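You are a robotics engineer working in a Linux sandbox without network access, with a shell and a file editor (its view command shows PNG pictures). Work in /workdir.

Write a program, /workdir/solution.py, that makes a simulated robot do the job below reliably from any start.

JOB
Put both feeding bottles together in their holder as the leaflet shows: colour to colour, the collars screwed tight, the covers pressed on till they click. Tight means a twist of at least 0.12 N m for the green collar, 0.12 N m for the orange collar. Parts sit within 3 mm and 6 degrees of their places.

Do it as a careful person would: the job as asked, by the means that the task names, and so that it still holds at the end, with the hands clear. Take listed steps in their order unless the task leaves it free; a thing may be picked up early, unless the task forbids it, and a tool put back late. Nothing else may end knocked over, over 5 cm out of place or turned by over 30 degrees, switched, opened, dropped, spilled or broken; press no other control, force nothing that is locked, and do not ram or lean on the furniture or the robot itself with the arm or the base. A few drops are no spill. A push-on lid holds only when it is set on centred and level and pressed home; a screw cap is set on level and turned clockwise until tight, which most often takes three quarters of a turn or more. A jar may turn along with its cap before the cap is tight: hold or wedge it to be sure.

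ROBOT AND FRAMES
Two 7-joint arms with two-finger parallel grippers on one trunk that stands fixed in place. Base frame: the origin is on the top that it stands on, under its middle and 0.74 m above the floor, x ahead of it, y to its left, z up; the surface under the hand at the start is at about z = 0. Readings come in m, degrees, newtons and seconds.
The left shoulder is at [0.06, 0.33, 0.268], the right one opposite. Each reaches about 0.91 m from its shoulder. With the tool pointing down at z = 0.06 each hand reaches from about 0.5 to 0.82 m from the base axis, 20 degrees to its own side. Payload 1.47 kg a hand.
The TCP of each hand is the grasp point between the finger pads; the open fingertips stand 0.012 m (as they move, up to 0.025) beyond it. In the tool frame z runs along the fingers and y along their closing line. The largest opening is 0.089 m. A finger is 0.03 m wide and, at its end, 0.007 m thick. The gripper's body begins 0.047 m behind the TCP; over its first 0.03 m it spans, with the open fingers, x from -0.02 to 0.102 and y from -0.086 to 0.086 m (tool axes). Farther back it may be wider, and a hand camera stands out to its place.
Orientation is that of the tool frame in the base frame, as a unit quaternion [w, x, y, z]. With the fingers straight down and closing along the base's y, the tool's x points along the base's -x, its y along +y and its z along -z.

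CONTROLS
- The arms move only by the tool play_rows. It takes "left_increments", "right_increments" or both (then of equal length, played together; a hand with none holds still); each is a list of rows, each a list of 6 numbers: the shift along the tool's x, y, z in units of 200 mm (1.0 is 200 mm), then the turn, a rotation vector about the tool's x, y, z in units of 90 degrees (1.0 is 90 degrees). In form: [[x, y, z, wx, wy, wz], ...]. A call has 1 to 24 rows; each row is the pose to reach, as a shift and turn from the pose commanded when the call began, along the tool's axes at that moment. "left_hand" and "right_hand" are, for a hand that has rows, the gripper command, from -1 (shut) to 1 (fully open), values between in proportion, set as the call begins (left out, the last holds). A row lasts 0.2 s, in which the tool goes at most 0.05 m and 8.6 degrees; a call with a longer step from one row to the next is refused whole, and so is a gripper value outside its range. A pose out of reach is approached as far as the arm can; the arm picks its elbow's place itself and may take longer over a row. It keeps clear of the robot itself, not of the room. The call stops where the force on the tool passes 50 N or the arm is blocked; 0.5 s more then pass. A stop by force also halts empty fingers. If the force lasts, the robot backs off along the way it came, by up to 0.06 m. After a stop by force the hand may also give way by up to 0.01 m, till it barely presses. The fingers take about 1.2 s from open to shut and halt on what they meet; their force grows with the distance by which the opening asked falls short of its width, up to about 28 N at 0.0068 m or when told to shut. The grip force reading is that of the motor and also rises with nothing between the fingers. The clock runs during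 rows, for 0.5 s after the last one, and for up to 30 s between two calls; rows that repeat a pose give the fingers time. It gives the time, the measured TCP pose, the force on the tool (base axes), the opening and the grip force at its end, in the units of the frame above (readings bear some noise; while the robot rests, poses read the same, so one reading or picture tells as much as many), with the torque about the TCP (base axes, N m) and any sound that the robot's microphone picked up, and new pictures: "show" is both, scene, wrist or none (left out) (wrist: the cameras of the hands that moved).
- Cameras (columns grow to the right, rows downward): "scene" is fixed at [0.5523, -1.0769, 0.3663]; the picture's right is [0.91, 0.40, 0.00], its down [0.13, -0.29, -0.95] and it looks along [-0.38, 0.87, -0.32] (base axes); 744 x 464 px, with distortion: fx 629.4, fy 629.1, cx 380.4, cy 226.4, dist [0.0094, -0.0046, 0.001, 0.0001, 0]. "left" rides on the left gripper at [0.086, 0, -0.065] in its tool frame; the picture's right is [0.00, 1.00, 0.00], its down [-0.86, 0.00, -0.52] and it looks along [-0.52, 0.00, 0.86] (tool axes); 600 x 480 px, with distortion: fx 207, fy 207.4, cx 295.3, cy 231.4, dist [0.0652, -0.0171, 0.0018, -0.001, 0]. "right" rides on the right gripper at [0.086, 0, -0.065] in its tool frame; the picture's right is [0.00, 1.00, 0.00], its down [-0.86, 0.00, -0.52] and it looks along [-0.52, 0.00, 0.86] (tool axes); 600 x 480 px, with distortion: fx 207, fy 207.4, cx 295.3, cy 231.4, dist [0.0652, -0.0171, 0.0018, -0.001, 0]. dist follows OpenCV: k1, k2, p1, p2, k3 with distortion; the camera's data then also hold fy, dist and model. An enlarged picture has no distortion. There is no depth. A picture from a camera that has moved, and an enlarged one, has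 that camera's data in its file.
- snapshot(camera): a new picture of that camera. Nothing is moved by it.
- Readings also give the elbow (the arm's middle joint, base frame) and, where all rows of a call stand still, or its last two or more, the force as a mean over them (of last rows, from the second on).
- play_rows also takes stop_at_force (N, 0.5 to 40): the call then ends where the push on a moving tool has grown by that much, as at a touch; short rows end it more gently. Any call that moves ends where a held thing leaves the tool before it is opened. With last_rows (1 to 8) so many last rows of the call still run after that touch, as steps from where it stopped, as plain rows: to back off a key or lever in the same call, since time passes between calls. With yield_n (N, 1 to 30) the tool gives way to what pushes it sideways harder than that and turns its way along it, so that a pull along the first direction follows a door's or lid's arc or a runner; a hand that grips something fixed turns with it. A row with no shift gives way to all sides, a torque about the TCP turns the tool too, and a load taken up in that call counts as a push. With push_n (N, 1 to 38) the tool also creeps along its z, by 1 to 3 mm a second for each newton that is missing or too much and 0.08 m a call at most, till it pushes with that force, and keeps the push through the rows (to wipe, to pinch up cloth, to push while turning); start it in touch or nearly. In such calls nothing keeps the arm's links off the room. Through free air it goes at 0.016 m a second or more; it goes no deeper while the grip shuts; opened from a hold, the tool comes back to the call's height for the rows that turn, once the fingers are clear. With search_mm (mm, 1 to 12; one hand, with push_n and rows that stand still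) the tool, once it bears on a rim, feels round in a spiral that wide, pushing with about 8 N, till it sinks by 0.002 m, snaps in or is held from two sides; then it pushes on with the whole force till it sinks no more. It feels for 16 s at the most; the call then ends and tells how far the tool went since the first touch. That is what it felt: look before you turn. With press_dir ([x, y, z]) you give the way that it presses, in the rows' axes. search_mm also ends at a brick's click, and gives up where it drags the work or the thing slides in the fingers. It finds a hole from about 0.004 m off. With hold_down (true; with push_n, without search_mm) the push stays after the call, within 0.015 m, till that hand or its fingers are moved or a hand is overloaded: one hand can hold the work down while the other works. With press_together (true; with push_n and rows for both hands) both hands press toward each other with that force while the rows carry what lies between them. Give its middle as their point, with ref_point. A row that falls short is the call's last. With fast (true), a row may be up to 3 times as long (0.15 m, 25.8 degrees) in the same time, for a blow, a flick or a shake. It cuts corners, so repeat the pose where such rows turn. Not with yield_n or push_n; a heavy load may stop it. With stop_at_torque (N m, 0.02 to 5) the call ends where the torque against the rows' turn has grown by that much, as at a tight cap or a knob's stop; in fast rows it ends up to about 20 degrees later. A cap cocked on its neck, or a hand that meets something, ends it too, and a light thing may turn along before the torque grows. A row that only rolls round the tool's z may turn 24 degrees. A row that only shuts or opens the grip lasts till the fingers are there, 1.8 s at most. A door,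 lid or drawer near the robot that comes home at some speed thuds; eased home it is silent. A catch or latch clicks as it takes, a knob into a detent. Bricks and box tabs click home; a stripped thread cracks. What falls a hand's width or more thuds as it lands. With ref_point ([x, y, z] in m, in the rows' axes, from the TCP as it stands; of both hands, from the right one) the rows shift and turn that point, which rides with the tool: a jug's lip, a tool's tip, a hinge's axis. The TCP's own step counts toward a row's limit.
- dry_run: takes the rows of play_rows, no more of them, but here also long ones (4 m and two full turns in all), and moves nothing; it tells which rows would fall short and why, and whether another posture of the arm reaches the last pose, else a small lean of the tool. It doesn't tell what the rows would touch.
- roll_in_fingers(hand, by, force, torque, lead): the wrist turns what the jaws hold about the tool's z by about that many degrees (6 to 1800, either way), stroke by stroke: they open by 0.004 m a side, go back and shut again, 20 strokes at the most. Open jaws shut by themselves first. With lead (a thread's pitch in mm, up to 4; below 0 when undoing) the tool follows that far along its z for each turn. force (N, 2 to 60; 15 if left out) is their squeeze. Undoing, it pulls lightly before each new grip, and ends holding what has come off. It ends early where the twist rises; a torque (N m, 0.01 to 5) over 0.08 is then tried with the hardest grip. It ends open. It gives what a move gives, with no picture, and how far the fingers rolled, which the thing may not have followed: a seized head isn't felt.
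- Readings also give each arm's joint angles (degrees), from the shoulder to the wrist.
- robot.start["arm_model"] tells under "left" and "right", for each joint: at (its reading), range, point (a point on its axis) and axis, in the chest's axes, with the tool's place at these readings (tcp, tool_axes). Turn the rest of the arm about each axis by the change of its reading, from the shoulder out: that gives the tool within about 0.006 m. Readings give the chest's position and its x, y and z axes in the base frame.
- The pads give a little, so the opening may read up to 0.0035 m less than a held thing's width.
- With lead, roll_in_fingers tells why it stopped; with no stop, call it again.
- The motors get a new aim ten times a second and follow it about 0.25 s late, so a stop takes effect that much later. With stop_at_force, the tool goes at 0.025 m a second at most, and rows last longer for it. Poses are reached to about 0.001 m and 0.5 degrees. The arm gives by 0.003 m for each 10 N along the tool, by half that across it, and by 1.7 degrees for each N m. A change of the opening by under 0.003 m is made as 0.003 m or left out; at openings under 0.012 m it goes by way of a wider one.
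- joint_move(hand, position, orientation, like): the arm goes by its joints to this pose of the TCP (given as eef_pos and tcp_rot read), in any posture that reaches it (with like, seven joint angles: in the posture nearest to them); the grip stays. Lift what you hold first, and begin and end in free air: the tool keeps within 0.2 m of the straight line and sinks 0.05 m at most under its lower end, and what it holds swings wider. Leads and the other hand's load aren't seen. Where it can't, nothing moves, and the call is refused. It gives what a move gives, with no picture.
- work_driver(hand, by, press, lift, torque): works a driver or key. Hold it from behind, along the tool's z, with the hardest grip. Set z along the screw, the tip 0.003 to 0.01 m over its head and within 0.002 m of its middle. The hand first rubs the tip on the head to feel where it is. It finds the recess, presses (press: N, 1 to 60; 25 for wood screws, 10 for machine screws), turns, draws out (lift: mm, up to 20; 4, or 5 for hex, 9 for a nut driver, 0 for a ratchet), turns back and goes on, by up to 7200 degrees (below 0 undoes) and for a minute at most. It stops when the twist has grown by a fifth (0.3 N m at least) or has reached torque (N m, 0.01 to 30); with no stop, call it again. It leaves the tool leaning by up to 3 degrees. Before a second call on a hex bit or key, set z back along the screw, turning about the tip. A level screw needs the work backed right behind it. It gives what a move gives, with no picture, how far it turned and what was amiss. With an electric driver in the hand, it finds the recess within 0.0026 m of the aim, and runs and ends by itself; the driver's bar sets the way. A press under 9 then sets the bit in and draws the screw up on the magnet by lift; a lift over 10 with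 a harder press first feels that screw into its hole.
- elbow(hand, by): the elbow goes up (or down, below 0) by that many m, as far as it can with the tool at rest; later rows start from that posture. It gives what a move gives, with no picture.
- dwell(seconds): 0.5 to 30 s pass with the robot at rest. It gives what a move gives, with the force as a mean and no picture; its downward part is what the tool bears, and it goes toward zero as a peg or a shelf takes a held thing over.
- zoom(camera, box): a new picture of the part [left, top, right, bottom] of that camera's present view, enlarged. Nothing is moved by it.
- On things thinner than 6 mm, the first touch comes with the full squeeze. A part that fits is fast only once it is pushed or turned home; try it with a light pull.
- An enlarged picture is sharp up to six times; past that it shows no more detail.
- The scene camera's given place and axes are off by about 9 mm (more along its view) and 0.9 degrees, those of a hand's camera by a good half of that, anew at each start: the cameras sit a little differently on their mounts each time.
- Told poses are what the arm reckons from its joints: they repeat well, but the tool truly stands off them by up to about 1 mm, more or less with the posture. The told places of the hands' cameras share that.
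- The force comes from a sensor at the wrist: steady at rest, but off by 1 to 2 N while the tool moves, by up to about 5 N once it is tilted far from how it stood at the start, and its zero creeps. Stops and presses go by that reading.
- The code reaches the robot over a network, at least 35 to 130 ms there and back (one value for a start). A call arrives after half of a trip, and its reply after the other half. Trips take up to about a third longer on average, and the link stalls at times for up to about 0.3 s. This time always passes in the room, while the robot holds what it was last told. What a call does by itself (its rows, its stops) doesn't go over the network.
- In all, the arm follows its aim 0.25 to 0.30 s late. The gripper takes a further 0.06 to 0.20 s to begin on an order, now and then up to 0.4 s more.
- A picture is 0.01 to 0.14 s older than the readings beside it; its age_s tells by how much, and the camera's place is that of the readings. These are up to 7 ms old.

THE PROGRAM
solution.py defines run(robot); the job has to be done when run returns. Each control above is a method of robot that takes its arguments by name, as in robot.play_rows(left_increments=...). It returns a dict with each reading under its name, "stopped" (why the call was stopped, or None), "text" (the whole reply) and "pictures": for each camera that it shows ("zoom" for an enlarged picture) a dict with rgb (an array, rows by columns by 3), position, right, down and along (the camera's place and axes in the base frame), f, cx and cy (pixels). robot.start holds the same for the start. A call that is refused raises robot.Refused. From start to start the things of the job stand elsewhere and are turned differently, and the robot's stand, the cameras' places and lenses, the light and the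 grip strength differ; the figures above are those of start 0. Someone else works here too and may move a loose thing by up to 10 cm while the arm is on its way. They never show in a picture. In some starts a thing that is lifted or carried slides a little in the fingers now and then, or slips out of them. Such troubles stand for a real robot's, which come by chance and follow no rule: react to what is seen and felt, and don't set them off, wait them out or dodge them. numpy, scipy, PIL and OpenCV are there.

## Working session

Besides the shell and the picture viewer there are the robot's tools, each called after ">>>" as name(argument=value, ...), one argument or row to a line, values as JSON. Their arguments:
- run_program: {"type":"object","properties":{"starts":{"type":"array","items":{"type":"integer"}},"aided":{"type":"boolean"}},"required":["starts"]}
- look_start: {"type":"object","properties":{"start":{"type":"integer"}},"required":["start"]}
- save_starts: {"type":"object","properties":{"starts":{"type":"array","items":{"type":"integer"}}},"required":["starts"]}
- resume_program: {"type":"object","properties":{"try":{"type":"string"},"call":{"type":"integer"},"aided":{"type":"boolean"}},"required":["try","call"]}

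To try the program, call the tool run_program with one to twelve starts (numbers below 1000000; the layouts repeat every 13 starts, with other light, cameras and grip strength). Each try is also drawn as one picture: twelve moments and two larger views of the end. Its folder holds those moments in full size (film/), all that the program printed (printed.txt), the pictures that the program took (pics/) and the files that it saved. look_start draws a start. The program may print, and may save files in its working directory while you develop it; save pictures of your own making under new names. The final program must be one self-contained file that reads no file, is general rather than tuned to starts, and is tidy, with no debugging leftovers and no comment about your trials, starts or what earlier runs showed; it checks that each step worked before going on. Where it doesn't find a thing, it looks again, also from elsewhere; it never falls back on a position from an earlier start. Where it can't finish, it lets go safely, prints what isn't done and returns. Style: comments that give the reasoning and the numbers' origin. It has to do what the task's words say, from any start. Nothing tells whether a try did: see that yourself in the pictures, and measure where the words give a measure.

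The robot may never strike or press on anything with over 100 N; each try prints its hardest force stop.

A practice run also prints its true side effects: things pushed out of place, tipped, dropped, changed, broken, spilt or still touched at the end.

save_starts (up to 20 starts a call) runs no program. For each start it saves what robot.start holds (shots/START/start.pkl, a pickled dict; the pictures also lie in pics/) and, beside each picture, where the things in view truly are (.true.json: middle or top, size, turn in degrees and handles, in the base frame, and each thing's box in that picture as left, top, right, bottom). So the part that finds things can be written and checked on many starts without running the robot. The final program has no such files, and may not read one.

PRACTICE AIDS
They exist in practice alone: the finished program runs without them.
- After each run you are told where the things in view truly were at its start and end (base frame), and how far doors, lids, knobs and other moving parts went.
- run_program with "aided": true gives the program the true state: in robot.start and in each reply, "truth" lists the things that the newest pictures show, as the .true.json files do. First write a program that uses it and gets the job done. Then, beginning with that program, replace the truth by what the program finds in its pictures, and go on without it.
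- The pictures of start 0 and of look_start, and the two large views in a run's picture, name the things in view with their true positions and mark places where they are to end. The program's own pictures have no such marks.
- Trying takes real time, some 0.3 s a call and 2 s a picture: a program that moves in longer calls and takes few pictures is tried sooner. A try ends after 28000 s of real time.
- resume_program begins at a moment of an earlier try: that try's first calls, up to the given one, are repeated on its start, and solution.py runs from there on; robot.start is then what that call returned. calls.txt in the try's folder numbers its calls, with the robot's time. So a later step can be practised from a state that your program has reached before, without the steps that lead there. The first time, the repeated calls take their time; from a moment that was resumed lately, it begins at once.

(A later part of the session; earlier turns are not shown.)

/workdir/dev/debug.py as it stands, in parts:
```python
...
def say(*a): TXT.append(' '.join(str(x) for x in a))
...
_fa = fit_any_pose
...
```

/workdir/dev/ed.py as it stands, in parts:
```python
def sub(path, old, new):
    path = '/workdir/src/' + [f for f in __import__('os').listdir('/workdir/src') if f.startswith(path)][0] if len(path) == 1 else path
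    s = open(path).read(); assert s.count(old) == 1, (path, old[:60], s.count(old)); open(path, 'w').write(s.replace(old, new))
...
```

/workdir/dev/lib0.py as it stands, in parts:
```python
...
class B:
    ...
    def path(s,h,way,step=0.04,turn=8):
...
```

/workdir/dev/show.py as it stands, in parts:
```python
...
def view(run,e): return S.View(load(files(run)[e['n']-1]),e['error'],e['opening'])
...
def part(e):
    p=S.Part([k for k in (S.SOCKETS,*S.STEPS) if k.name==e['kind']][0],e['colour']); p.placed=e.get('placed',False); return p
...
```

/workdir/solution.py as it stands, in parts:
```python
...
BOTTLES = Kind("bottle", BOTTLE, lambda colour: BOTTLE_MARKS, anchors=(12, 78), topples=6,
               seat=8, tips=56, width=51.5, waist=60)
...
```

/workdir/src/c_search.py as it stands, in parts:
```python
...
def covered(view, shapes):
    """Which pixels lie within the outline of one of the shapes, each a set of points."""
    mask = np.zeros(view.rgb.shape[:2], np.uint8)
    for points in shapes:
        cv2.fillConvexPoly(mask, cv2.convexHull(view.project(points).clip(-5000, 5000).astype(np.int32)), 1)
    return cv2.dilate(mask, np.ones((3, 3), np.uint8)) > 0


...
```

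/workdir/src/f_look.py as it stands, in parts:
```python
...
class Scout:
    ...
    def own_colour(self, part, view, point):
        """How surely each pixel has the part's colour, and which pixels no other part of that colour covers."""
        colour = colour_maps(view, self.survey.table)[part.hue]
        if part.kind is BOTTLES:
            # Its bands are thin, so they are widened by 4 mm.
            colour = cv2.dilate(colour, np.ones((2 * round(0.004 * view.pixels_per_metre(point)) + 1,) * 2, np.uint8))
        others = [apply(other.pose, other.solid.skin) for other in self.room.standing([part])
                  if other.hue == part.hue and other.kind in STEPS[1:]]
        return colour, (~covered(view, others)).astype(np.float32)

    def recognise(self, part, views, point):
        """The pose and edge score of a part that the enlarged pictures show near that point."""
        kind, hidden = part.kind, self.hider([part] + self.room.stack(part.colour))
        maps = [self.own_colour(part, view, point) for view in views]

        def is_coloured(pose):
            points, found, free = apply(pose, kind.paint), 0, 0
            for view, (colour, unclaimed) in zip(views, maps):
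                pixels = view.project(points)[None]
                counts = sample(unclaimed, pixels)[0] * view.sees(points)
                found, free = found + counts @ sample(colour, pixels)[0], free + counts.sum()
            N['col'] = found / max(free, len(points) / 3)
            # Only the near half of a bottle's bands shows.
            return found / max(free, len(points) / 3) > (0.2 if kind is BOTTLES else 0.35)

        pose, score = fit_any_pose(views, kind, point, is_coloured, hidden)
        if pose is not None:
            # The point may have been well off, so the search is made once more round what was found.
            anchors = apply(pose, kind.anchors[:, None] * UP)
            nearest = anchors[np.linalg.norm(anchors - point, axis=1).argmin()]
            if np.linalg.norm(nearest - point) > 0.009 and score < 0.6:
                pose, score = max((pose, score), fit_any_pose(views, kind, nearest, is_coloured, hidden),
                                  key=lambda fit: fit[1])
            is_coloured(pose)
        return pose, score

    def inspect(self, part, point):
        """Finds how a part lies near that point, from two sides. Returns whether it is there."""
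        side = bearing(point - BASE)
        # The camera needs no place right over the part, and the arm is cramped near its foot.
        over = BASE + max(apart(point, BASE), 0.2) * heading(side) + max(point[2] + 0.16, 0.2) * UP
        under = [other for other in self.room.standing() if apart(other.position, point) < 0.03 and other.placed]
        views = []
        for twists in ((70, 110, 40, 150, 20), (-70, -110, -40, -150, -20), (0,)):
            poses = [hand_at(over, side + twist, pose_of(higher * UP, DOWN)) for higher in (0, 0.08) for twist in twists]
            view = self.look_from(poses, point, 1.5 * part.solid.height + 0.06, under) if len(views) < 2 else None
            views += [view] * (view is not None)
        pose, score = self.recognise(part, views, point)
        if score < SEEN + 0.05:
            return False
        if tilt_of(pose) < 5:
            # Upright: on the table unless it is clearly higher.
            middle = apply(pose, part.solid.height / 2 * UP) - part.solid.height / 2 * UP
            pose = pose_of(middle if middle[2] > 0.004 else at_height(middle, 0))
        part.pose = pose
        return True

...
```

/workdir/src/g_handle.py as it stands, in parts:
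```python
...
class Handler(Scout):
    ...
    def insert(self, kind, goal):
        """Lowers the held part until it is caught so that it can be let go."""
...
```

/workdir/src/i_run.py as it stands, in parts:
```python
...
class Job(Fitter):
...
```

```bash
cd /workdir && cat src/g_*.py src/h_*.py
```

```text
# ---------------------------------------------------------------- picking and placing

def tipped(tilt):
    return pose_of(np.zeros(3), turn([0, tilt, 0]))


class Handler(Scout):
    """Picks parts up, sets them down and sets them in their places."""

    def __init__(self, robot):
        super().__init__(robot)
        self.outline = None     # of the held part, as it looked when it was gripped
        self.width = 0          # the opening at that time
        self.exact = False      # whether the hold is known well enough to set the part in its place

    def seat_of(self, part):
        """Where the part is to go, and how far over that it waits for a look at what is below."""
        below = [other for other in self.room.stack(part.colour) if other is not part]
        top = max(other.position[2] + other.solid.height for other in below)
        # The camera has to see past the part in the hand.
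        gap = {BOTTLES: 0.065, TEATS: 0.045}.get(part.kind, 0.03)
        return at_height(below[-1].position, part.kind.seat), top + gap - part.kind.seat

    def seat_hold(self, part, hold):
        """The hold at which the part is let go, counted from its seat."""
        if part.kind is VENTS:
            # Fingers round the flange must stop over the bottle's rim.
            lowest = part.kind.seat + apply(hold, hand_points(part.kind.width)[:12])[:, 2].min()
            return raised(hold, max(RIM + 0.002 - lowest, 0))
        # A squeezed teat binds on the 10 mm boss of the vent tube; let go, it springs round and slides down.
        return raised(hold, 0.006) if part.kind is TEATS else hold

    def seat_yaw(self, part, hold, cramped):
        seat, wait = self.seat_of(part)
        but = self.room.stack(part.colour)[1:] + [part]
        return self.choose_yaw(seat, self.seat_hold(part, hold), wait, part.kind.width + 0.016, but, 0.004, cramped)

    def lower(self, pose, guarded, force):
        """Down to the pose, the last stretch slowly and ending at a touch. Returns how far it stayed above."""
        height = self.arm.pose()[2, 3] - pose[2, 3]
        if height > guarded + 0.005:
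            self.arm.move([raised(pose, height - 0.005), raised(pose, guarded)], length=0.03)
        stopped = self.arm.play([pose], length=0.005, stop_at_force=force)["stopped"]
        if stopped and "force" not in stopped:
            raise Trouble(stopped)
        return self.arm.pose()[2, 3] - pose[2, 3]

    def look_in_hand(self):
        solid = self.held.solid
        middle = apply(self.arm.pose() @ np.linalg.inv(self.hold), solid.height / 2 * UP)
        return self.arm.look_closely(middle, max(2 * solid.radius, solid.height) + 0.035)

    def close_on(self, part, width):
        """Grips the part where it is known to be."""
        kind = part.kind
        self.arm.grip(max(width, 0.0265) - kind.gives if kind.gives else 0)
        if not (self.arm.holds() and width - 0.007 < self.arm.opening < width + 0.008):
            raise Trouble(f"the fingers missed the {part}")
        self.held, self.width, part.pose = part, self.arm.opening, None

    def plan_pick(self, part):
        """How to take a standing part, as (hold, rise, yaw, opening, whether that hold also suits its seat)."""
        kind, second_best = part.kind, None
        for cramped, margin, slack in ((False, 0.005, 0.02), (False, 0.001, 0.01), (True, 0.001, 0.01)):
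            # The part keeps its lean in the fingers, so the lean has to suit both ends of the way.
            for lean in LEANS:
                hold, opening = kind.hold(lean), 2 * part.solid.radius + slack
                rise = max(HOVER - part.position[2] - hold[2, 3], part.solid.height - kind.tips + 0.03)
                yaw = self.choose_yaw(part.position, hold, rise, opening, [part], margin, cramped)
                if yaw is not None:
                    if self.seat_yaw(part, hold, cramped) is not None:
                        return hold, rise, yaw, opening, True
                    second_best = second_best or (hold, rise, yaw, opening, False)
        if second_best is None:
            raise Trouble(f"no way to take the {part}")
        return second_best

    def pick_standing(self, part):
        kind = part.kind
        hold, rise, yaw, opening, self.exact = self.plan_pick(part)
        self.travel(raised(hand_at(part.position, yaw, hold), rise), opening)
        self.measure(part)
        if self.lower(hand_at(part.position, yaw, hold), part.solid.height - kind.tips + 0.01, 6) > 0.002:
            raise Trouble(f"the fingers met something at the {part}")
        self.measure(part, 0.008)
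        # Closing centres and squares the part between the pads; along them it stays where it was seen.
        standing = hand_at(part.position, yaw, np.eye(4))
        self.close_on(part, 2 * part.solid.radius if kind is not TEATS else 0.0265)
        self.hold = hold
        view = self.look_in_hand()
        seen = np.linalg.inv(standing) @ view.tool
        self.hold = pose_of(seen[:3, 3] * [1, 0, 1], turn([0, np.degrees(np.arcsin(-seen[2, 0])), 0]) @ DOWN)
        self.outline = Outline(view, part.solid, view.tool @ np.linalg.inv(self.hold))

    def check_hold(self):
        """Sees whether the part has slid or swung in the fingers since it was gripped, and takes that in."""
        view, kind = self.look_in_hand(), self.held.kind
        pose = view.tool @ np.linalg.inv(self.hold)
        slides = np.arange(-0.002, 0.016, 0.00025)
        scores = edge_score([view], self.outline, pose, -slides[:, None] * UP)
        best = (scores - 5 * np.abs(slides)).argmax()
        # Between flat pads a part can only shift in their plane and swing about the line they close on.
        pivot, line = pose_of((kind.tips + 0.008) * UP), np.arange(-0.014, 0.0141, 0.001)
        shifts = np.array([(x, 0, z) for x in line for z in line]) @ pose[:3, :3].T
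        tries = []
        for swing in range(-24, 25, 4):
            swung = pose @ pivot @ tipped(swing) @ np.linalg.inv(pivot)
            found = edge_score([view], self.outline, swung, shifts, 0.7 * MM) - 3 * np.linalg.norm(shifts, axis=1)
            tries.append((found.max() - abs(swing) / 300, pose_of(shifts[found.argmax()]) @ swung))
        free = fit_edges([view], self.outline, max(tries, key=lambda item: item[0])[1], [0.003, 0.001, 0.003, 1, 4, 0])
        free_score = edge_score([view], self.outline, free)[0]
        if max(free_score, scores[best]) < SEEN / 2:
            raise Trouble(f"the {self.held} is not in the fingers as it was")
        if scores[best] > 0.8 * free_score:
            self.hold = raised(self.hold, slides[best] * (abs(slides[best]) > 0.0006))
        else:
            self.hold = np.linalg.inv(free) @ view.tool
            # One picture fixes a long part's pose well enough, but not a short one's.
            self.exact = kind in (BOTTLES, VENTS)
        return slides[best], scores[best], difference(pose, free), free_score

    def put(self, part):
        """Sets the held part in its place and lets go."""
        kind = part.kind
        yaw = self.seat_yaw(part, self.hold, False)
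        yaw = self.seat_yaw(part, self.hold, True) if yaw is None else yaw
        if yaw is None:
            self.exact = False
            return
        seat, wait = self.seat_of(part)
        self.travel(raised(hand_at(seat, yaw, self.hold), wait))
        self.check_stack(part.colour)
        self.check_hold()
        if not self.exact:
            return
        seat = self.seat_of(part)[0]
        goal = hand_at(seat, yaw, self.seat_hold(part, self.hold))
        try:
            self.insert(kind, goal)
        except Dropped:
            # So near its seat, a part that leaves the fingers has most likely just arrived early.
            if self.arm.pose()[2, 3] > goal[2, 3] + 0.02:
                raise
        self.let_go(0.016, part.solid.height - kind.tips + 0.02)
        part.pose, part.placed, part.doubted, part.turned, part.clicked = pose_of(seat), True, True, 0, False
        self.check_stack(part.colour)
        part.left_at = None

    def insert(self, kind, goal):
        """Lowers the held part until it is caught so that it can be let go."""
        # The slow stretch begins a little over where the part first comes close to what is below.
        guarded = {BOTTLES: 0.036, VENTS: 0.02, TEATS: 0.012, COLLARS: 0.02, COVERS: 0.015}[kind]
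        short = self.lower(raised(goal, -0.0005), guarded, 5)
        if short > 0.0035 and kind in (BOTTLES, COLLARS, COVERS):
            # These fit with half a millimetre to spare, so the hand may have to feel its way in.
            self.arm.push_down(8 if kind is BOTTLES else 5, search_mm=4)
            short = self.arm.pose()[2, 3] - goal[2, 3]
        # The short parts cannot fall off from here, and a teat drawn back would pull the vent tube along.
        if short > 0.012 and kind in (BOTTLES, VENTS):
            self.arm.lift(self.seat_of(self.held)[1] - short)
            self.exact = kind is VENTS
            raise Trouble(f"the {self.held} caught {short / MM:.0f} mm above its seat")

    def let_go(self, wider, rise):
        part = self.held
        part.left_at = apply(self.arm.pose() @ np.linalg.inv(self.hold), part.kind.anchors[-1] * UP)
        self.arm.grip(min(max(self.arm.opening, 0.0265) + wider, OPEN))
        self.held, part.astray = None, True
        self.arm.lift(max(rise, 0.04))

    # ------------------------------------------------------------ parts that have fallen over

    def resting(self, part, hold, tilt):
        """The hold's pose over a spot of table on which the part, so tilted, just touches; None if the hand cannot."""
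        lowest = apply(tipped(tilt), part.solid.skin)[:, 2].min()
        pose = raised(tipped(tilt) @ hold, -lowest)
        lift = max(0.003 - apply(pose, hand_points(2 * part.solid.radius + 0.02))[:, 2].min(), 0)
        # Beyond 60 degrees of lean the wrist comes down among the things on the table.
        return raised(pose, lift) if lift < 0.008 and -pose[2, 2] > 0.49 else None

    def standing_up(self, part, hold):
        """The pose for setting the part on its foot, as nearly upright as the hold allows, or None."""
        tilts = sorted(range(-part.kind.topples, part.kind.topples + 1, 2), key=abs) if part.kind is not VENTS else ()
        return next((pose for pose in (self.resting(part, hold, tilt) for tilt in tilts) if pose is not None), None)

    def lying_down(self, part, hold):
        poses = [self.resting(part, hold, sign * part.kind.lying) for sign in (-1, 1)]
        return next((pose for pose in poses if pose is not None), None)

    def grasps_of_fallen(self, part, pose):
        """Ways to take a part that lies so, best first, as (cost, tool pose, hold, whether it can be righted)."""
        kind, tilt, side = part.kind, tilt_of(pose), bearing(pose[:3, 2])
        if tilt > 172:
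            frames = [(yaw, 180, 0) for yaw in range(0, 360, 20)]
        else:
            # The pads close across the axis. Taken askew, a part turns between them as they close.
            frames = [(side + back + skew, sign * tilt, abs(skew)) for back, sign in ((0, 1), (180, -1))
                      for skew in (0, 15, -15, 30, -30)]
        waist, grasps = apply(pose, kind.waist * UP), []
        for yaw, signed, skew in frames:
            frame = pose_of(waist, turn(yaw * UP)) @ tipped(signed) @ pose_of(-kind.waist * UP)
            for lean in range(-48, 43, 6):
                hold = kind.hold(lean - signed) if tilt < 30 else kind.side_hold(lean - signed)
                lowest = apply(frame @ hold, hand_points(2 * part.solid.radius)[:12])[:, 2].min()
                if lowest < -0.002:
                    continue
                tool = raised(frame @ hold, max(0.003 - lowest, 0))
                hold = np.linalg.inv(frame) @ tool
                rights = 0 <= lean - signed <= 52 if kind is VENTS else self.standing_up(part, hold) is not None
                if rights or self.lying_down(part, hold) is not None:
                    cost = self.cost_of(tool, 0.1, 2 * part.solid.radius + 0.014, waist, [part], 0.002)
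                    if cost is not None:
                        # A hold that stands the part up with little tilt left is worth a stronger lean.
                        steep = max(abs(wrap(lean - signed)) - 36, 0) / 12 if rights else 10
                        grasps.append((cost + abs(lean) / 30 + skew / 10 + steep, tool, hold, rights))
        return sorted(grasps, key=lambda grasp: grasp[0])

    def pick_fallen(self, part):
        grasps = self.grasps_of_fallen(part, part.pose)
        righting, plain = ([grasp for grasp in grasps if grasp[3] == wanted] for wanted in (True, False))
        for _, tool, hold, rights in righting[:25] + plain[:40]:
            if self.can_reach(tool, 0.1):
                break
        else:
            raise Trouble(f"no way to take the fallen {part}")
        self.travel(raised(tool, 0.1), 2 * part.solid.radius + 0.014)
        if self.lower(tool, 2 * part.solid.radius + 0.005, 6) > 0.005:
            raise Trouble(f"the fingers met something at the fallen {part}")
        self.hold = hold @ np.linalg.inv(tool) @ self.arm.pose()
        self.close_on(part, 0.0265 if part.kind is TEATS and tilt_of(part.pose) < 30 else 2 * part.solid.radius)
        # A vent tube cannot stand, so it goes from here straight into its bottle.
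        self.exact = rights and part.kind is VENTS
        if self.exact:
            view = self.look_in_hand()
            pose = fit_edges([view], part.solid, view.tool @ np.linalg.inv(self.hold), [0.003, 0.003, 0.003, 3, 3, 0])
            self.hold, self.outline = np.linalg.inv(pose) @ view.tool, Outline(view, part.solid, pose)

    def free_spots(self):
        """Bare spots of table where the arm moves freely, the roomy and near ones first."""
        bare = self.survey.likeness([("table", 0, 0, 44, 1)], 0)
        spots = []
        for spot in (BASE + r * heading(a) for r in np.arange(0.22, 0.56, 0.04) for a in range(-48, 100, 8)):
            room = self.room.clearance(np.array([spot + 0.1 * UP, spot]))
            if bare[cell_of(spot)] > 0.85 and room > 0.045:
                spots.append((apart(spot, self.arm.pose()[:3, 3]) - 3 * min(room, 0.11), spot))
        return [spot for _, spot in sorted(spots, key=lambda item: item[0])]

    def set_down(self, part):
        """Stands the held part on a free spot; where the hold does not allow that, lays it there ready for it."""
        pose = self.standing_up(part, self.hold)
        stands = pose is not None
        pose = pose if stands else self.lying_down(part, self.hold)
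        if pose is None:
            raise Trouble(f"the {part} cannot be set down as it is held")
        pose = pose_of(-at_height(apply(pose @ np.linalg.inv(self.hold), part.solid.height / 2 * UP), 0)) @ pose
        opening, options = 2 * part.solid.radius + 0.02, []
        for rank, spot in enumerate(self.free_spots()[:12]):
            for yaw in bearing(spot - BASE) + np.arange(-120, 121, 30):
                tool = hand_at(spot, yaw, pose)
                cost = self.cost_of(tool, 0.1, opening, spot, [], 0.01)
                if cost is not None and self.room.clearance(apply(tool @ np.linalg.inv(self.hold), part.solid.skin)) > 0.02:
                    options.append((cost + rank / 10, tool))
        for _, tool in sorted(options, key=lambda option: option[0])[:30]:
            if self.can_reach(tool, 0.1) and (stands or any(
                    grasp[3] and self.can_reach(grasp[1], 0.1)
                    for grasp in self.grasps_of_fallen(part, tool @ np.linalg.inv(self.hold))[:3])):
                break
        else:
            raise Trouble(f"no free spot for the {part}")
        # The part may hang lower in the fingers than is known, so all of the way down is felt.
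        self.travel(raised(tool, 0.06))
        self.lower(raised(tool, -0.002), 0.06, 4)
        self.let_go(0.024, 0.1)


# ---------------------------------------------------------------- screwing and pressing

TIGHT = 0.16            # N m: the 0.12 asked for, and a margin for the sensor
MOST_TWIST = 0.3        # a stroke ends here, to spare the thread


class Fitter(Handler):
    """Fastens the parts that have been set on."""

    def choose_sweep(self, collar, opening):
        """A hold on the collar, and the yaws between which the hand can turn it in one stroke."""
        position, but = at_height(collar.position, COLLAR_TIGHT), self.room.stack(collar.colour)
        side, options = bearing(position - BASE), []
        for lean in LEANS[:5]:
            poses = {twist: hand_at(position, side + twist, COLLARS.hold(lean)) for twist in range(-120, 121, 10)}
            free = [twist for twist, pose in poses.items()
                    if self.room.clearance(self.swept([pose, raised(pose, 0.05)], opening), but) > 0.008]
            for first, span in ((first, span) for first in free for span in (160, 120, 90, 60, 40)):
                twists = range(first, first - span - 1, -10)
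                if all(twist in free for twist in twists):
                    cramped = any(is_cramped(poses[twist]) for twist in twists)
                    merit = span - abs(2 * first - span) / 4 - 3 * lean - 150 * cramped
                    options.append((merit, lean, side + first, span, [poses[twist] for twist in twists[::2]]))
        for _, lean, first, span, poses in sorted(options, key=lambda option: -option[0])[:60]:
            way = self.route(raised(poses[0], 0.06))
            if way is not None and self.arm.reaches(way + poses):
                return COLLARS.hold(lean), first, first - span
        raise Trouble(f"no room to turn the {collar}")

    def twist(self, axis):
        """The wrist's torque about the upright line through that point; clockwise turning makes it positive."""
        state = self.arm.state
        return state["right_wrist_torque"][2] + np.cross(self.arm.pose()[:3, 3] - axis, state["right_ft_force"])[2]

    def stroke(self, axis, angle, push, opening):
        """Grips the collar, turns it clockwise while pressing it down, and lets go. Returns angle and twist."""
        self.arm.grip(0)
        start = self.arm.pose()
        about, count = pose_of(at_height(axis, 0)), min(int(np.ceil(angle / (8 if angle > 45 else 4))), 22)
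        poses = [about @ pose_of(np.zeros(3), turn(-angle * i / count * UP)) @ np.linalg.inv(about) @ start
                 for i in range(1, count + 1)]
        # Still rows come first, so that the push has built up when the turn begins.
        reply = self.arm.push_down(push, [start] * min(24 - count, 6) + poses, stop_at_torque=MOST_TWIST)
        turned, loaded = -wrap(bearing(self.arm.pose()[:3, 0]) - bearing(start[:3, 0])), self.twist(axis)
        self.arm.grip(opening)
        # After a stop the arm slackens at once, so the reading no longer shows the twist.
        return turned, MOST_TWIST if "torque grew" in (reply["stopped"] or "") else loaded - self.twist(axis)

    def screw(self, collar):
        """Only friction in the socket holds the bottle: 0.012 to 0.016 N m for each newton that presses it down."""
        opening = 2 * COLLAR.radius + 0.014
        hold, first, last = self.choose_sweep(collar, opening)
        self.travel(raised(hand_at(collar.position, first, hold), 0.06), opening)
        self.check_stack(collar.colour)
        if self.lower(hand_at(collar.position, first, hold), 0.03, 6) > 0.002:
            raise Trouble(f"the fingers met something at the {collar}")
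        # 7 N holds the bottle against the free thread's 0.03 N m; the last strokes need more.
        for push in [7] * 24 + [14, 17, 20, 14, 20]:
            left = THREAD_TURNS + 10 - collar.turned
            if push == 7 and left < 5:
                continue
            turned, twist = self.stroke(collar.position, min(first - last, left if push == 7 else 40), push, opening)
            collar.turned += turned
            foot = max(COLLARS.seat - THREAD_PITCH * collar.turned / 360, COLLAR_TIGHT)
            collar.pose = pose_of(at_height(collar.position, foot))
            if twist > TIGHT:
                break
            # The arm gave by 0.3 mm a newton, and its aim is still that much too deep.
            now, place = bearing(self.arm.pose()[:3, 0]), collar.position + 0.0003 * push * UP
            yaws = np.linspace(now, now + wrap(first - now), int(abs(wrap(first - now)) / 15) + 2)[1:]
            stopped = self.arm.play([hand_at(place, yaw, hold) for yaw in yaws], 0.07, 16, fast=True)["stopped"]
            if stopped:
                raise Trouble(stopped)
        self.arm.lift(0.065)
        if twist <= TIGHT:
            raise Trouble(f"the {collar} does not get tight")
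        collar.pose = pose_of(at_height(collar.position, COLLAR_TIGHT))
        self.check_stack(collar.colour)
        collar.fastened = True

    def press(self, cover):
        """Presses on the cover's flat top with the shut fingertips: a grip on its sides would slide."""
        but = self.room.stack(cover.colour)
        for cramped, lean in ((cramped, lean) for cramped in (False, True) for lean in LEANS):
            # A leaning hand touches with the fingertips' low corner.
            corner = pose_of([-0.013 * bool(lean), 0, -fingertip(0)])
            hold = pose_of(COVER.height * UP, turn([0, lean, 0]) @ DOWN) @ corner
            yaw = self.choose_yaw(cover.position, hold, 0.04, 0, but, 0.004, cramped)
            if yaw is not None:
                break
        else:
            raise Trouble(f"no way to press the {cover}")
        self.travel(raised(hand_at(cover.position, yaw, hold), 0.04), 0)
        self.check_stack(cover.colour)
        clicks = self.arm.clicks
        self.lower(raised(hand_at(cover.position, yaw, hold), -0.001), 0.008, 4)
        self.arm.push_down(30)
        self.arm.lift(0.055)
        cover.clicked |= self.arm.clicks > clicks
        if not cover.clicked:
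            raise Trouble(f"the {cover} did not click")
        cover.pose = pose_of(at_height(cover.position, COVER_HOME))
        self.check_stack(cover.colour)
        cover.fastened = True
```

```bash
cd /workdir && cat src/i_*.py dev/debug.py dev/x2.py dev/build.sh dev/hl.sh dev/tr.sh
```

```text
# ---------------------------------------------------------------- the job

class Job(Fitter):
    def prepare(self):
        """Finds the things and calibrates the camera, looking again from elsewhere if need be."""
        self.park_left_arm()
        for attempt in range(4):
            try:
                self.look_round(12 * attempt)
                collars = [self.room.parts[COLLARS, colour] for colour in COLOURS]
                collars = [collar for collar in collars if collar.pose is not None]
                if not collars or self.room.parts[SOCKETS, "green"].pose is None:
                    raise Trouble("the holder or the collars are not to be seen")
                # The hand can circle the collar that is farthest from the arm's foot best.
                return self.calibrate_camera(max(collars, key=lambda collar: apart(collar.position, BASE)))
            except Trouble as trouble:
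                last = trouble
        raise last

    def advance(self, part):
        """Does the next thing that brings the part nearer to being done."""
        if self.held:
            return self.put(part) if self.held is part and self.exact else self.set_down(self.held)
        if part.placed:
            return self.screw(part) if part.kind is COLLARS else self.press(part)
        if part.left_at is not None:
            point, part.left_at = part.left_at, None
            if not self.inspect(part, point):
                raise Trouble(f"the {part} is not where it was let go")
        if part.pose is None:
            self.search_for(part)
        seat = self.seat_of(part)[0]
        if tilt_of(part.pose) > 0:
            self.pick_fallen(part)
        elif apart(part.position, seat) < 0.003 and abs(part.position[2] - seat[2]) < 0.003:
            part.pose, part.placed = pose_of(at_height(part.position, seat[2])), True
        else:
            self.pick_standing(part)

    def recover(self, part, count):
        """Gets the hand clear after a step went wrong, and looks at how things stand now."""
        if self.held:
            self.arm.call("dwell", seconds=1.5)     # time for the fingers to close in if they are empty
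            if not self.arm.holds():
                self.held.astray, self.held = True, None
            elif abs(self.arm.opening - self.width) > 0.005:
                self.exact = False
        if not self.held:
            self.arm.grip(min(max(self.arm.opening, 2 * part.solid.radius + 0.014), OPEN))
            if not part.placed and count > 1:
                part.astray = True
            if part.astray and not part.placed:
                part.pose = None
        elif not self.exact and count < 3:
            return
        if part.left_at is None:
            self.look_round(10 * (count % 3))

    def due(self, colours):
        """The first part in the leaflet's order that is not done, or None."""
        parts = (self.room.parts[kind, colour] for kind in STEPS for colour in colours)
        return next((part for part in parts if not part.done), None)

    def work(self):
        """Goes through the leaflet's steps. A bottle that cannot be finished does not hold up the other."""
        colours, troubles, troubled = list(COLOURS), {}, False
        for _ in range(200):
            part = self.due(colours)
            if part is None:
                break
            try:
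                if troubled:
                    self.recover(part, troubles.get(part, 0))
                else:
                    self.advance(part)
                troubled = False
            except Trouble as trouble:
                troubled, troubles[part] = True, troubles.get(part, 0) + 1
                if troubles[part] > 10:
                    print(f"Giving up on the {part}: {trouble}.")
                    colours.remove(part.colour)

    def withdraw(self):
        """Leaves nothing in the hand, and takes the hand clear."""
        for attempt in range(3):
            try:
                if self.held and attempt < 2:
                    self.set_down(self.held)
                elif self.held:
                    # With no free spot to be had, the part is let go where it first touches down.
                    self.lower(raised(self.arm.pose(), 0.03 - self.arm.pose()[2, 3]), 1, 4)
                    self.let_go(0.024, 0.1)
                return self.go_home()
            except Trouble:
                self.held = self.held if self.arm.holds() else None


def run(robot):
    job = Job(robot)
    try:
        job.prepare()
        job.work()
    except Trouble as trouble:
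        print(f"Cannot begin: {trouble}.")
    job.withdraw()
    undone = [str(part) for part in job.room.parts.values() if not part.done]
    print("Not done: " + ", ".join(undone) + "." if undone else "Both bottles are put together.")


# ======== development wrapper (not in the final file)
import pickle, time, traceback
LOG = []; TXT = []; N = dict(call=0, pic=0, truth=[], depth=0)
np.set_printoptions(precision=1, suppress=True, linewidth=200)
def say(*a): TXT.append(' '.join(str(x) for x in a))
def true_near(p, kind=None):
    c = [(np.linalg.norm(np.array([*t['centre'][:2], t['foot_top_z'][0]]) - p), i) for i, t in enumerate(N['truth'])
         if kind is None or t['name'].endswith(kind.name.replace('socket', 'holder'))]
    return N['truth'][min(c)[1]] if c else None
def true_off(p, kind):
    t = true_near(p, kind)
    if t is None: return ''
    q = np.array([*t['centre'][:2], t['foot_top_z'][0]])
    if kind is SOCKETS: q = min((q + g * 0.055 * heading(t['yaw']) for g in (-1, 1)), key=lambda x: apart(x, p))
    return f"err={(p - q) * 1e3} tilt={t['tilt']}"
_call = Arm.call
def call(self, control, **k):
    N['call'] += 1
    try: r = _call(self, control, **k)
    except Dropped:
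        say(f"    #{N['call']} t={self.state['clock']} DROP at p={self.pose()[:3,3]*1e3} w={self.opening*1e3:.1f} heard={self.state.get('heard')}"); raise
    if r.get('truth'): N['truth'] = r['truth']
    for c in r.get('pictures', {}).values(): N['pic'] += 1; c['n'] = N['pic']
    if control not in ('dry_run', 'zoom', 'snapshot'):
        p = self.pose(); o = {a: (np.round(b, 2).tolist() if a != 'right_increments' else len(b)) for a, b in k.items() if a in ('right_increments', 'right_hand', 'push_n', 'stop_at_force', 'yield_n', 'search_mm')}
        ex = [l[:110] for l in r['text'].split('\n') if not l.startswith(('left_', 'right_', 'clock', 'chest')) and 'joints allow' not in l]
        say(f"    #{N['call']} t={r['clock']} {list(o.values())} p={p[:3,3]*1e3} tw={wrap(bearing(p[:3,0])-bearing(p[:3,3]-BASE)):.0f} ln={180-tilt_of(p):.1f} F={r['right_ft_force']} T={r['right_wrist_torque'][2]} w={r['right_width']*1e3:.1f} g={r['right_grip_force']}", ex or '', r.get('heard') or '')
    elif control == 'dry_run' and 'fall short' in r['text']: say(f"    #{N['call']} dry:", r['text'][r['text'].find('fall short'):][10:130])
    return r
Arm.call = call
_vi = View.__init__
def vi(self, picture, error, opening): _vi(self, picture, error, opening); self.n = picture.get('n')
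View.__init__ = vi
def vrec(v): return dict(n=v.n, error=v.error, opening=v.opening, call=N['call'], truth=N['truth'])
_fs = fit_standing
def fit_standing(views, solid, position, reach, hidden=None):
    q, s = _fs(views, solid, position, reach, hidden); N['fit'] = (views, position, q, s); N.setdefault('fits', []).append(N['fit']); N['fits'] = N['fits'][-3:]; return q, s
def wrap_method(name, after=None):
    f = getattr(Job, name)
    def g(self, *a, **k):
        if after is None: say(f"{name} {' '.join(str(x) for x in a if isinstance(x, (Part, str)))} #{N['call']}")
        r = None
        try:
            r = f(self, *a, **k); return r
        except Trouble as t:
            if not getattr(t, 'said', 0): say('  TROUBLE', t); t.said = 1
            raise
        finally:
            if after: after(self, r, *a)
    setattr(Job, name, g)
def a_measure(self, r, part, *a):
    views, p0, q, s = N['fit']
    if views[0].n != N['pic']: return
    say(f"  measure {part} pic{views[0].n} moved={(q-p0)[:2]*1e3} score={s:.2f}", true_off(q, part.kind))
    LOG.append(dict(vrec(views[0]), what='measure', kind=part.kind.name, colour=part.colour, placed=part.placed, p0=p0, q=q, score=s))
def a_stack(self, r, colour):
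    fs = [f for f in N['fits'] if f[0] and f[0][0].n == N['pic']]
    if not fs: return
    top = self.room.stack(colour)[-1]; views, p0, q, s = fs[0]
    say(f"  stack {top} pic{N['pic']} moved={(q-p0)[:2]*1e3} scores={[round(float(f[3]), 2) for f in fs]} top={(fs[1][2]-q)[:2]*1e3 if len(fs) > 1 else ''}", true_off(at_height(q, top.position[2]), top.kind))
    LOG.append(dict(vrec(views[0]), what='measure', kind=top.kind.name, colour=colour, placed=True, p0=at_height(p0, top.position[2]), q=at_height(q, top.position[2]), score=s))
def true_in_tool(self, tag):
    p = self.arm.pose(); t = true_near((p @ np.linalg.inv(self.hold))[:3, 3], self.held.kind)
    return f"{tag} true-mine middle (tool) {apply(np.linalg.inv(p), np.array(t['centre'])) * 1e3 - apply(np.linalg.inv(self.hold), self.held.solid.height / 2 * UP) * 1e3} tilt {t['tilt']}" if t else ''
def a_hand(self, r):
    if r is None: return
    say(f"  hold pic{N['pic']} slide={r[0]*1e3:.1f} s={r[1]:.2f} free={r[2][0]*1e3} {r[2][1]} s={r[3]:.2f} exact={self.exact}", true_in_tool(self, ''))
_fa = fit_any_pose
def fit_any_pose(views, solid, anchors, point, hidden=None):
    t0 = time.process_time(); r = _fa(views, solid, anchors, point, hidden); N['any'] = (views, point, r, time.process_time() - t0); return r
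def a_inspect(self, r, part, point):
    if r is None: return
    views, _, (pose, s), dt = N['any']
    if pose is None: return say('  inspect: nothing')
    mid = apply(pose, part.solid.height / 2 * UP); t = true_near(mid, part.kind)
    say(f"  inspect {part} pics{[v.n for v in views]} at {point*1e3} -> mid {mid*1e3} tilt {tilt_of(pose):.0f} to {bearing(pose[:3,2]):.0f} s={s:.2f} {dt:.0f}s", f"true {np.array(t['centre'])*1e3} tilt {t['tilt']}" if t else '')
    for v in views: LOG.append(dict(vrec(v), what='inspect', kind=part.kind.name, colour=part.colour, point=point, fit=pose, score=s, others=[(o.kind.name, o.pose) for o in self.room.standing([part])], leaflet=self.room.leaflet))
def a_find(self, r, views):
    say('  found', [f"{p.kind.name[:3]}{p.colour[0]} {np.round(p.position[:2]*1e3).astype(int).tolist()}" for p in self.room.standing() if not p.placed or p.kind is SOCKETS], 'missing', [str(m) for m in self.room.parts.values() if m.pose is None])
    LOG.append(dict(what='survey', views=[vrec(v) for v in views], parts=[(o.kind.name, o.colour, o.pose, o.placed) for o in self.room.parts.values()]))
def a_cal(self, r, c): say('  camera', self.arm.camera_error[:3, 3] * 1e3, np.round(difference(np.eye(4), self.arm.camera_error)[1], 2).tolist())
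for n_, a_ in (('measure', a_measure), ('check_stack', a_stack), ('check_hold', a_hand), ('inspect', a_inspect), ('find_all', a_find), ('calibrate_camera', a_cal)): wrap_method(n_, a_)
for n_ in ('pick_standing', 'pick_fallen', 'put', 'set_down', 'screw', 'press', 'look_round', 'search_for'): wrap_method(n_)
class Stop(BaseException): pass
STATES = {}
def dump_state(job):
    return dict(parts={(k.name, c): {a: b for a, b in vars(p).items() if a not in ('kind', 'solid')} for (k, c), p in job.room.parts.items()},
                leaflet=job.room.leaflet, pegs=job.room.pegs, error=job.arm.camera_error, lens={a: b for a, b in job.arm.lens.items() if a != 'rgb'},
                held=job.held and (job.held.kind.name, job.held.colour), hold=job.hold, exact=job.exact, width=job.width, outline=job.outline and dict(vars(job.outline)))
def load_state(robot, path, call):
    st = pickle.loads(pickle.load(open(path + '/states.pkl', 'rb'))[call]); lens = dict(st['lens'], rgb=np.zeros((480, 600, 3), np.uint8))
    robot.start.setdefault('pictures', {}).setdefault('right', lens)
    job = Job(robot); job.arm.lens = lens; job.arm.camera_error = st['error']; job.room.leaflet = st['leaflet']; job.room.pegs = st['pegs']
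    for (k, c), p in job.room.parts.items():
        vars(p).update(st['parts'][k.name, c])
        if st['held'] == (k.name, c): job.held = p
    job.hold, job.exact, job.width = st['hold'], st['exact'], st.get('width', 0)
    if st['outline']: job.outline = Outline.__new__(Outline); vars(job.outline).update(st['outline'])
    if 'right_eef_pos' not in robot.start: job.arm.call('dwell', seconds=0.5)
    return job
_adv = Job.advance
def advance(self, part):
    STATES[N['call']] = pickle.dumps(dump_state(self)); flush()
    if sum('TROUBLE' in l for l in TXT) > DEV.get('troubles', 4): raise Stop('troubles')
    if DEV.get('until') and DEV['until'](self, part): raise Stop('until')
    try:
        if DEV.get('hook') and DEV['hook'](self, part): return
        return _adv(self, part)
    except Trouble as t:
        if not getattr(t, 'said', 0): say('  TROUBLE', t); t.said = 1
        raise
Job.advance = advance
_rec = Job.recover
def recover(self, part, count):
    if sum('TROUBLE' in l for l in TXT) > DEV.get('troubles', 4): raise Stop('troubles')
    return _rec(self, part, count)
Job.recover = recover
_stroke = Job.stroke
def stroke(self, *a):
    r = _stroke(self, *a); say(f"  stroke push={a[2]} turned={r[0]:.0f} twist={r[1]:.3f}"); N['twist'] = N.get('twist', []) + [round(r[1], 2)] * bool(r[1] > 0.12); return r
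Job.stroke = stroke
def flush():
    open('log.txt', 'w').write('\n'.join(TXT) + '\n'); pickle.dump(LOG, open('log.pkl', 'wb')); pickle.dump(STATES, open('states.pkl', 'wb'))
_run = run
def run(robot):
    import resource
    t0 = time.process_time()
    try:
        if DEV.get('resume'):
            N['call'] = DEV['resume'][1]; job = load_state(robot, '/workdir/runs/' + DEV['resume'][0], DEV['resume'][1])
            if DEV.get('survey'): job.look_round()
            job.work()
        else: _run(robot)
    except (Exception, Stop) as e:
        say(traceback.format_exc()[-900:]); print('EXC', repr(e)[:200])
    tr = [l.replace('the ', '').replace(' of ', ' ') for l in TXT if 'TROUBLE' in l]
    print(f"calls {N['call']} pics {N['pic']} cpu {time.process_time()-t0:.0f}s {resource.getrusage(0).ru_maxrss>>10}MB twists {[float(t) for t in N.get('twist', [])]} troubles:", [l[10:60] for l in tr if 'TEST' not in l][:8])
    flush()
DEV = {}
DROPS = {}
def exp(self, part):
    if not DROPS:
        DROPS['rng'] = rng = np.random.default_rng(int(abs(self.arm.camera_error[0, 3]) * 1e4) + DEV.get('seed', 0))
        for k in STEPS:
            if rng.random() < DEV.get('p', {}).get(k.name, 1): DROPS[k, COLOURS[rng.integers(2)]] = rng.uniform(0.15, 1.2)
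    if not (self.held is part and self.exact and (part.kind, part.colour) in DROPS): return
    share = DROPS.pop((part.kind, part.colour))
    yaw = self.seat_yaw(part, self.hold, False)
    yaw = self.seat_yaw(part, self.hold, True) if yaw is None else yaw
    seat, wait = self.seat_of(part)
    way = self.route(raised(hand_at(seat, yaw, self.hold), wait))
    steps = in_steps(self.arm.pose(), in_steps(self.arm.pose(), way[:1], 0.025, 8) + way, 0.03, 8)
    n = min(int(share * len(steps)), len(steps) - 1)
    self.arm.move(steps[:n + 1])
    try: self.arm.play(steps[n + 1:n + 4] or steps[-1:], right_hand=min(2 * (max(self.arm.opening, 2 * part.solid.radius) + 0.008) / OPEN - 1, 1))
    except Dropped: pass
    say(f'TESTDROP {part} share {share:.2f} at', self.arm.pose()[:3, 3] * 1e3)
    raise Dropped('TEST drop')
#!/bin/bash
cd /workdir; cat src/[a-z]_*.py > solution.py
if [ "$1" != final ]; then cat dev/debug.py >> solution.py; [ -n "$2" ] && cat $2 >> solution.py; [ -n "$1" ] && echo "DEV.update($1)" >> solution.py; fi
python3 -c "exec(open('solution.py').read())" && wc -l solution.py
#!/bin/bash
# high-level log
grep -vE "^    #|^  stroke|^  hold|^  measure|^  stack" /workdir/runs/$1/log.txt | sed -e 's/ of the / /g' -e 's/the //g' -e 's/; commanded pose.*//' -e 's/  */ /g' | cut -c1-${2:-170}
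#!/bin/bash
# context round the troubles of a run
grep -v "dry:" /workdir/runs/$1/log.txt | grep -vE "^    #[0-9]+ t=[0-9.]+ \[[0-9]+, 1.0\]" | sed -e 's/; the commanded pose.*//' -e 's/the force on the tool changed by as much as was asked/touch/' -e 's/ (right hand)//' | cut -c1-${4:-190} | grep -B${2:-7} -A${3:-6} TROUBLE
```

```bash
cd /workdir && cat > /tmp/e.py <<'EOF'
import sys; sys.path.insert(0,'dev')
from ed import *
# 1. recognise
sub('f', """            N['col'] = found / max(free, len(points) / 3)
            # Only the near half of a bottle's bands shows.
            return found / max(free, len(points) / 3) > (0.2 if kind is BOTTLES else 0.35)
""", """            # Gloss and the part's own far side take away about half of it.
            return found / max(free, len(points) / 3) > 0.3
""")
sub('f', """                                  key=lambda fit: fit[1])
            is_coloured(pose)
""", """                                  key=lambda fit: fit[1])
""")
sub('f', '''        """How surely each pixel has the part's colour, and which pixels no other part of that colour covers."""''',
 '''        """How surely each pixel has the part's colour, and which pixels can tell: not burnt out, nor on a like part."""''')
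sub('f', "return colour, (~covered(view, others)).astype(np.float32)", "return colour, (~covered(view, others) & (view.rgb.max(-1) < 250)).astype(np.float32)")
sub('f', "        pose, score = self.recognise(part, views, point)\n", "        pose, score = self.recognise(part, views, point) if views else (None, 0)\n")
sub('dev/debug.py', """_fa = fit_any_pose
def fit_any_pose(views, solid, anchors, point, hidden=None):
    t0 = time.process_time(); r = _fa(views, solid, anchors, point, hidden); N['any'] = (views, point, r, time.process_time() - t0); return r
""", """_fa = Job.recognise
def recognise(self, part, views, point):
    t0 = time.process_time(); r = _fa(self, part, views, point); N['any'] = (views, point, r, time.process_time() - t0); return r
Job.recognise = recognise
""")
sub('dev/debug.py', """    if r is None: return
    views, _, (pose, s), dt = N['any']
    if pose is None: return say('  inspect: nothing')""", """    if r is None: return
    if 'any' not in N: return say('  inspect: no views', point * 1e3)
    views, _, (pose, s), dt = N.pop('any')
    if pose is None: return say('  inspect: nothing at', point * 1e3, [v.n for v in views], [(t['centre'], t['tilt']) for t in N['truth'] if t['name'].endswith(part.kind.name)])""")
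EOF
python3 /tmp/e.py; cat dev/t6.py; cat dev/ed.py
```

```text
# offline: recognise on logged inspections
import sys; sys.path.insert(0,'/workdir/dev')
from t4 import *
for run in [r.split('/')[-1] for p in sys.argv[2:] for r in sorted(glob.glob('/workdir/runs/'+p))]:
    L=log(run); done=set(); j=None; i=0
    while i<len(L):
        e=L[i]; i+=1
        if e['what']=='survey':
            if j is None: j=job_of(run,e)
        if e['what']!='inspect' or j is None: continue
        es=[e]
        if i<len(L) and L[i]['what']=='inspect' and L[i]['point'] is e['point']: es.append(L[i]); i+=1
        T=[t for t in truths(e) if t['name'].endswith(e['kind']) and (e['kind'] in('teat','vent tube') or e['colour'] in t['name'])]
        T=[t for t in T if np.linalg.norm(np.array(t['centre'])-e['point'])<0.075 and not any(k==e['kind'] and S.apart(p[:3,3],t['centre'])<.015 for k,p in e['others'])]
        if not T and (sys.argv[1]=='pos' or e['point'][0]<0.19): continue
        if T and sys.argv[1]=='neg': continue
        key=(e['kind'],tuple(np.round(e['point']*50)),str([t['centre'] for t in T]))
        if key in done: continue
        done.add(key)
        for q in j.room.parts.values(): q.pose=None; q.placed=False
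        part=[q for q in j.room.parts.values() if q.kind.name==e['kind'] and q.colour==e['colour']][0]
        socks=[p for k,p in e['others'] if k=='socket']
        names=[k for k,_ in e['others']]
        for n,(k,p) in enumerate(e['others']):
            cs=[q for q in j.room.parts.values() if q.kind.name==k and q is not part and q.pose is None]
            q=cs[0]; q.pose=p; q.placed=min(S.apart(p[:3,3],s[:3,3]) for s in socks)<.01
        t0=time.time(); pose,s=j.recognise(part,[view(run,x) for x in es],e['point'])
        mid=None if pose is None else S.apply(pose,part.solid.height/2*S.UP)
        print(run[9:],e['n'],part.kind.name,'old %.2f new %.2f col %.2f %.0fs'%(e['score'],s,S.N['col'] if pose is not None else 0,time.time()-t0),*(['err',(mid-T[0]['centre'])*1e3,'tilt %.0f/%d'%(S.tilt_of(pose),T[0]['tilt'])] if T and mid is not None else ['MISSED' if T else 'neg']),flush=True)
def sub(path, old, new):
    path = '/workdir/src/' + [f for f in __import__('os').listdir('/workdir/src') if f.startswith(path)][0] if len(path) == 1 else path
    s = open(path).read(); assert s.count(old) == 1, (path, old[:60], s.count(old)); open(path, 'w').write(s.replace(old, new))
def between(path, start, end, new):
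    path = '/workdir/src/' + [f for f in __import__('os').listdir('/workdir/src') if f.startswith(path)][0] if len(path) == 1 else path
    s = open(path).read(); a = s.index(start); b = s.index(end, a) if end else len(s); open(path, 'w').write(s[:a] + new + s[b:])
```

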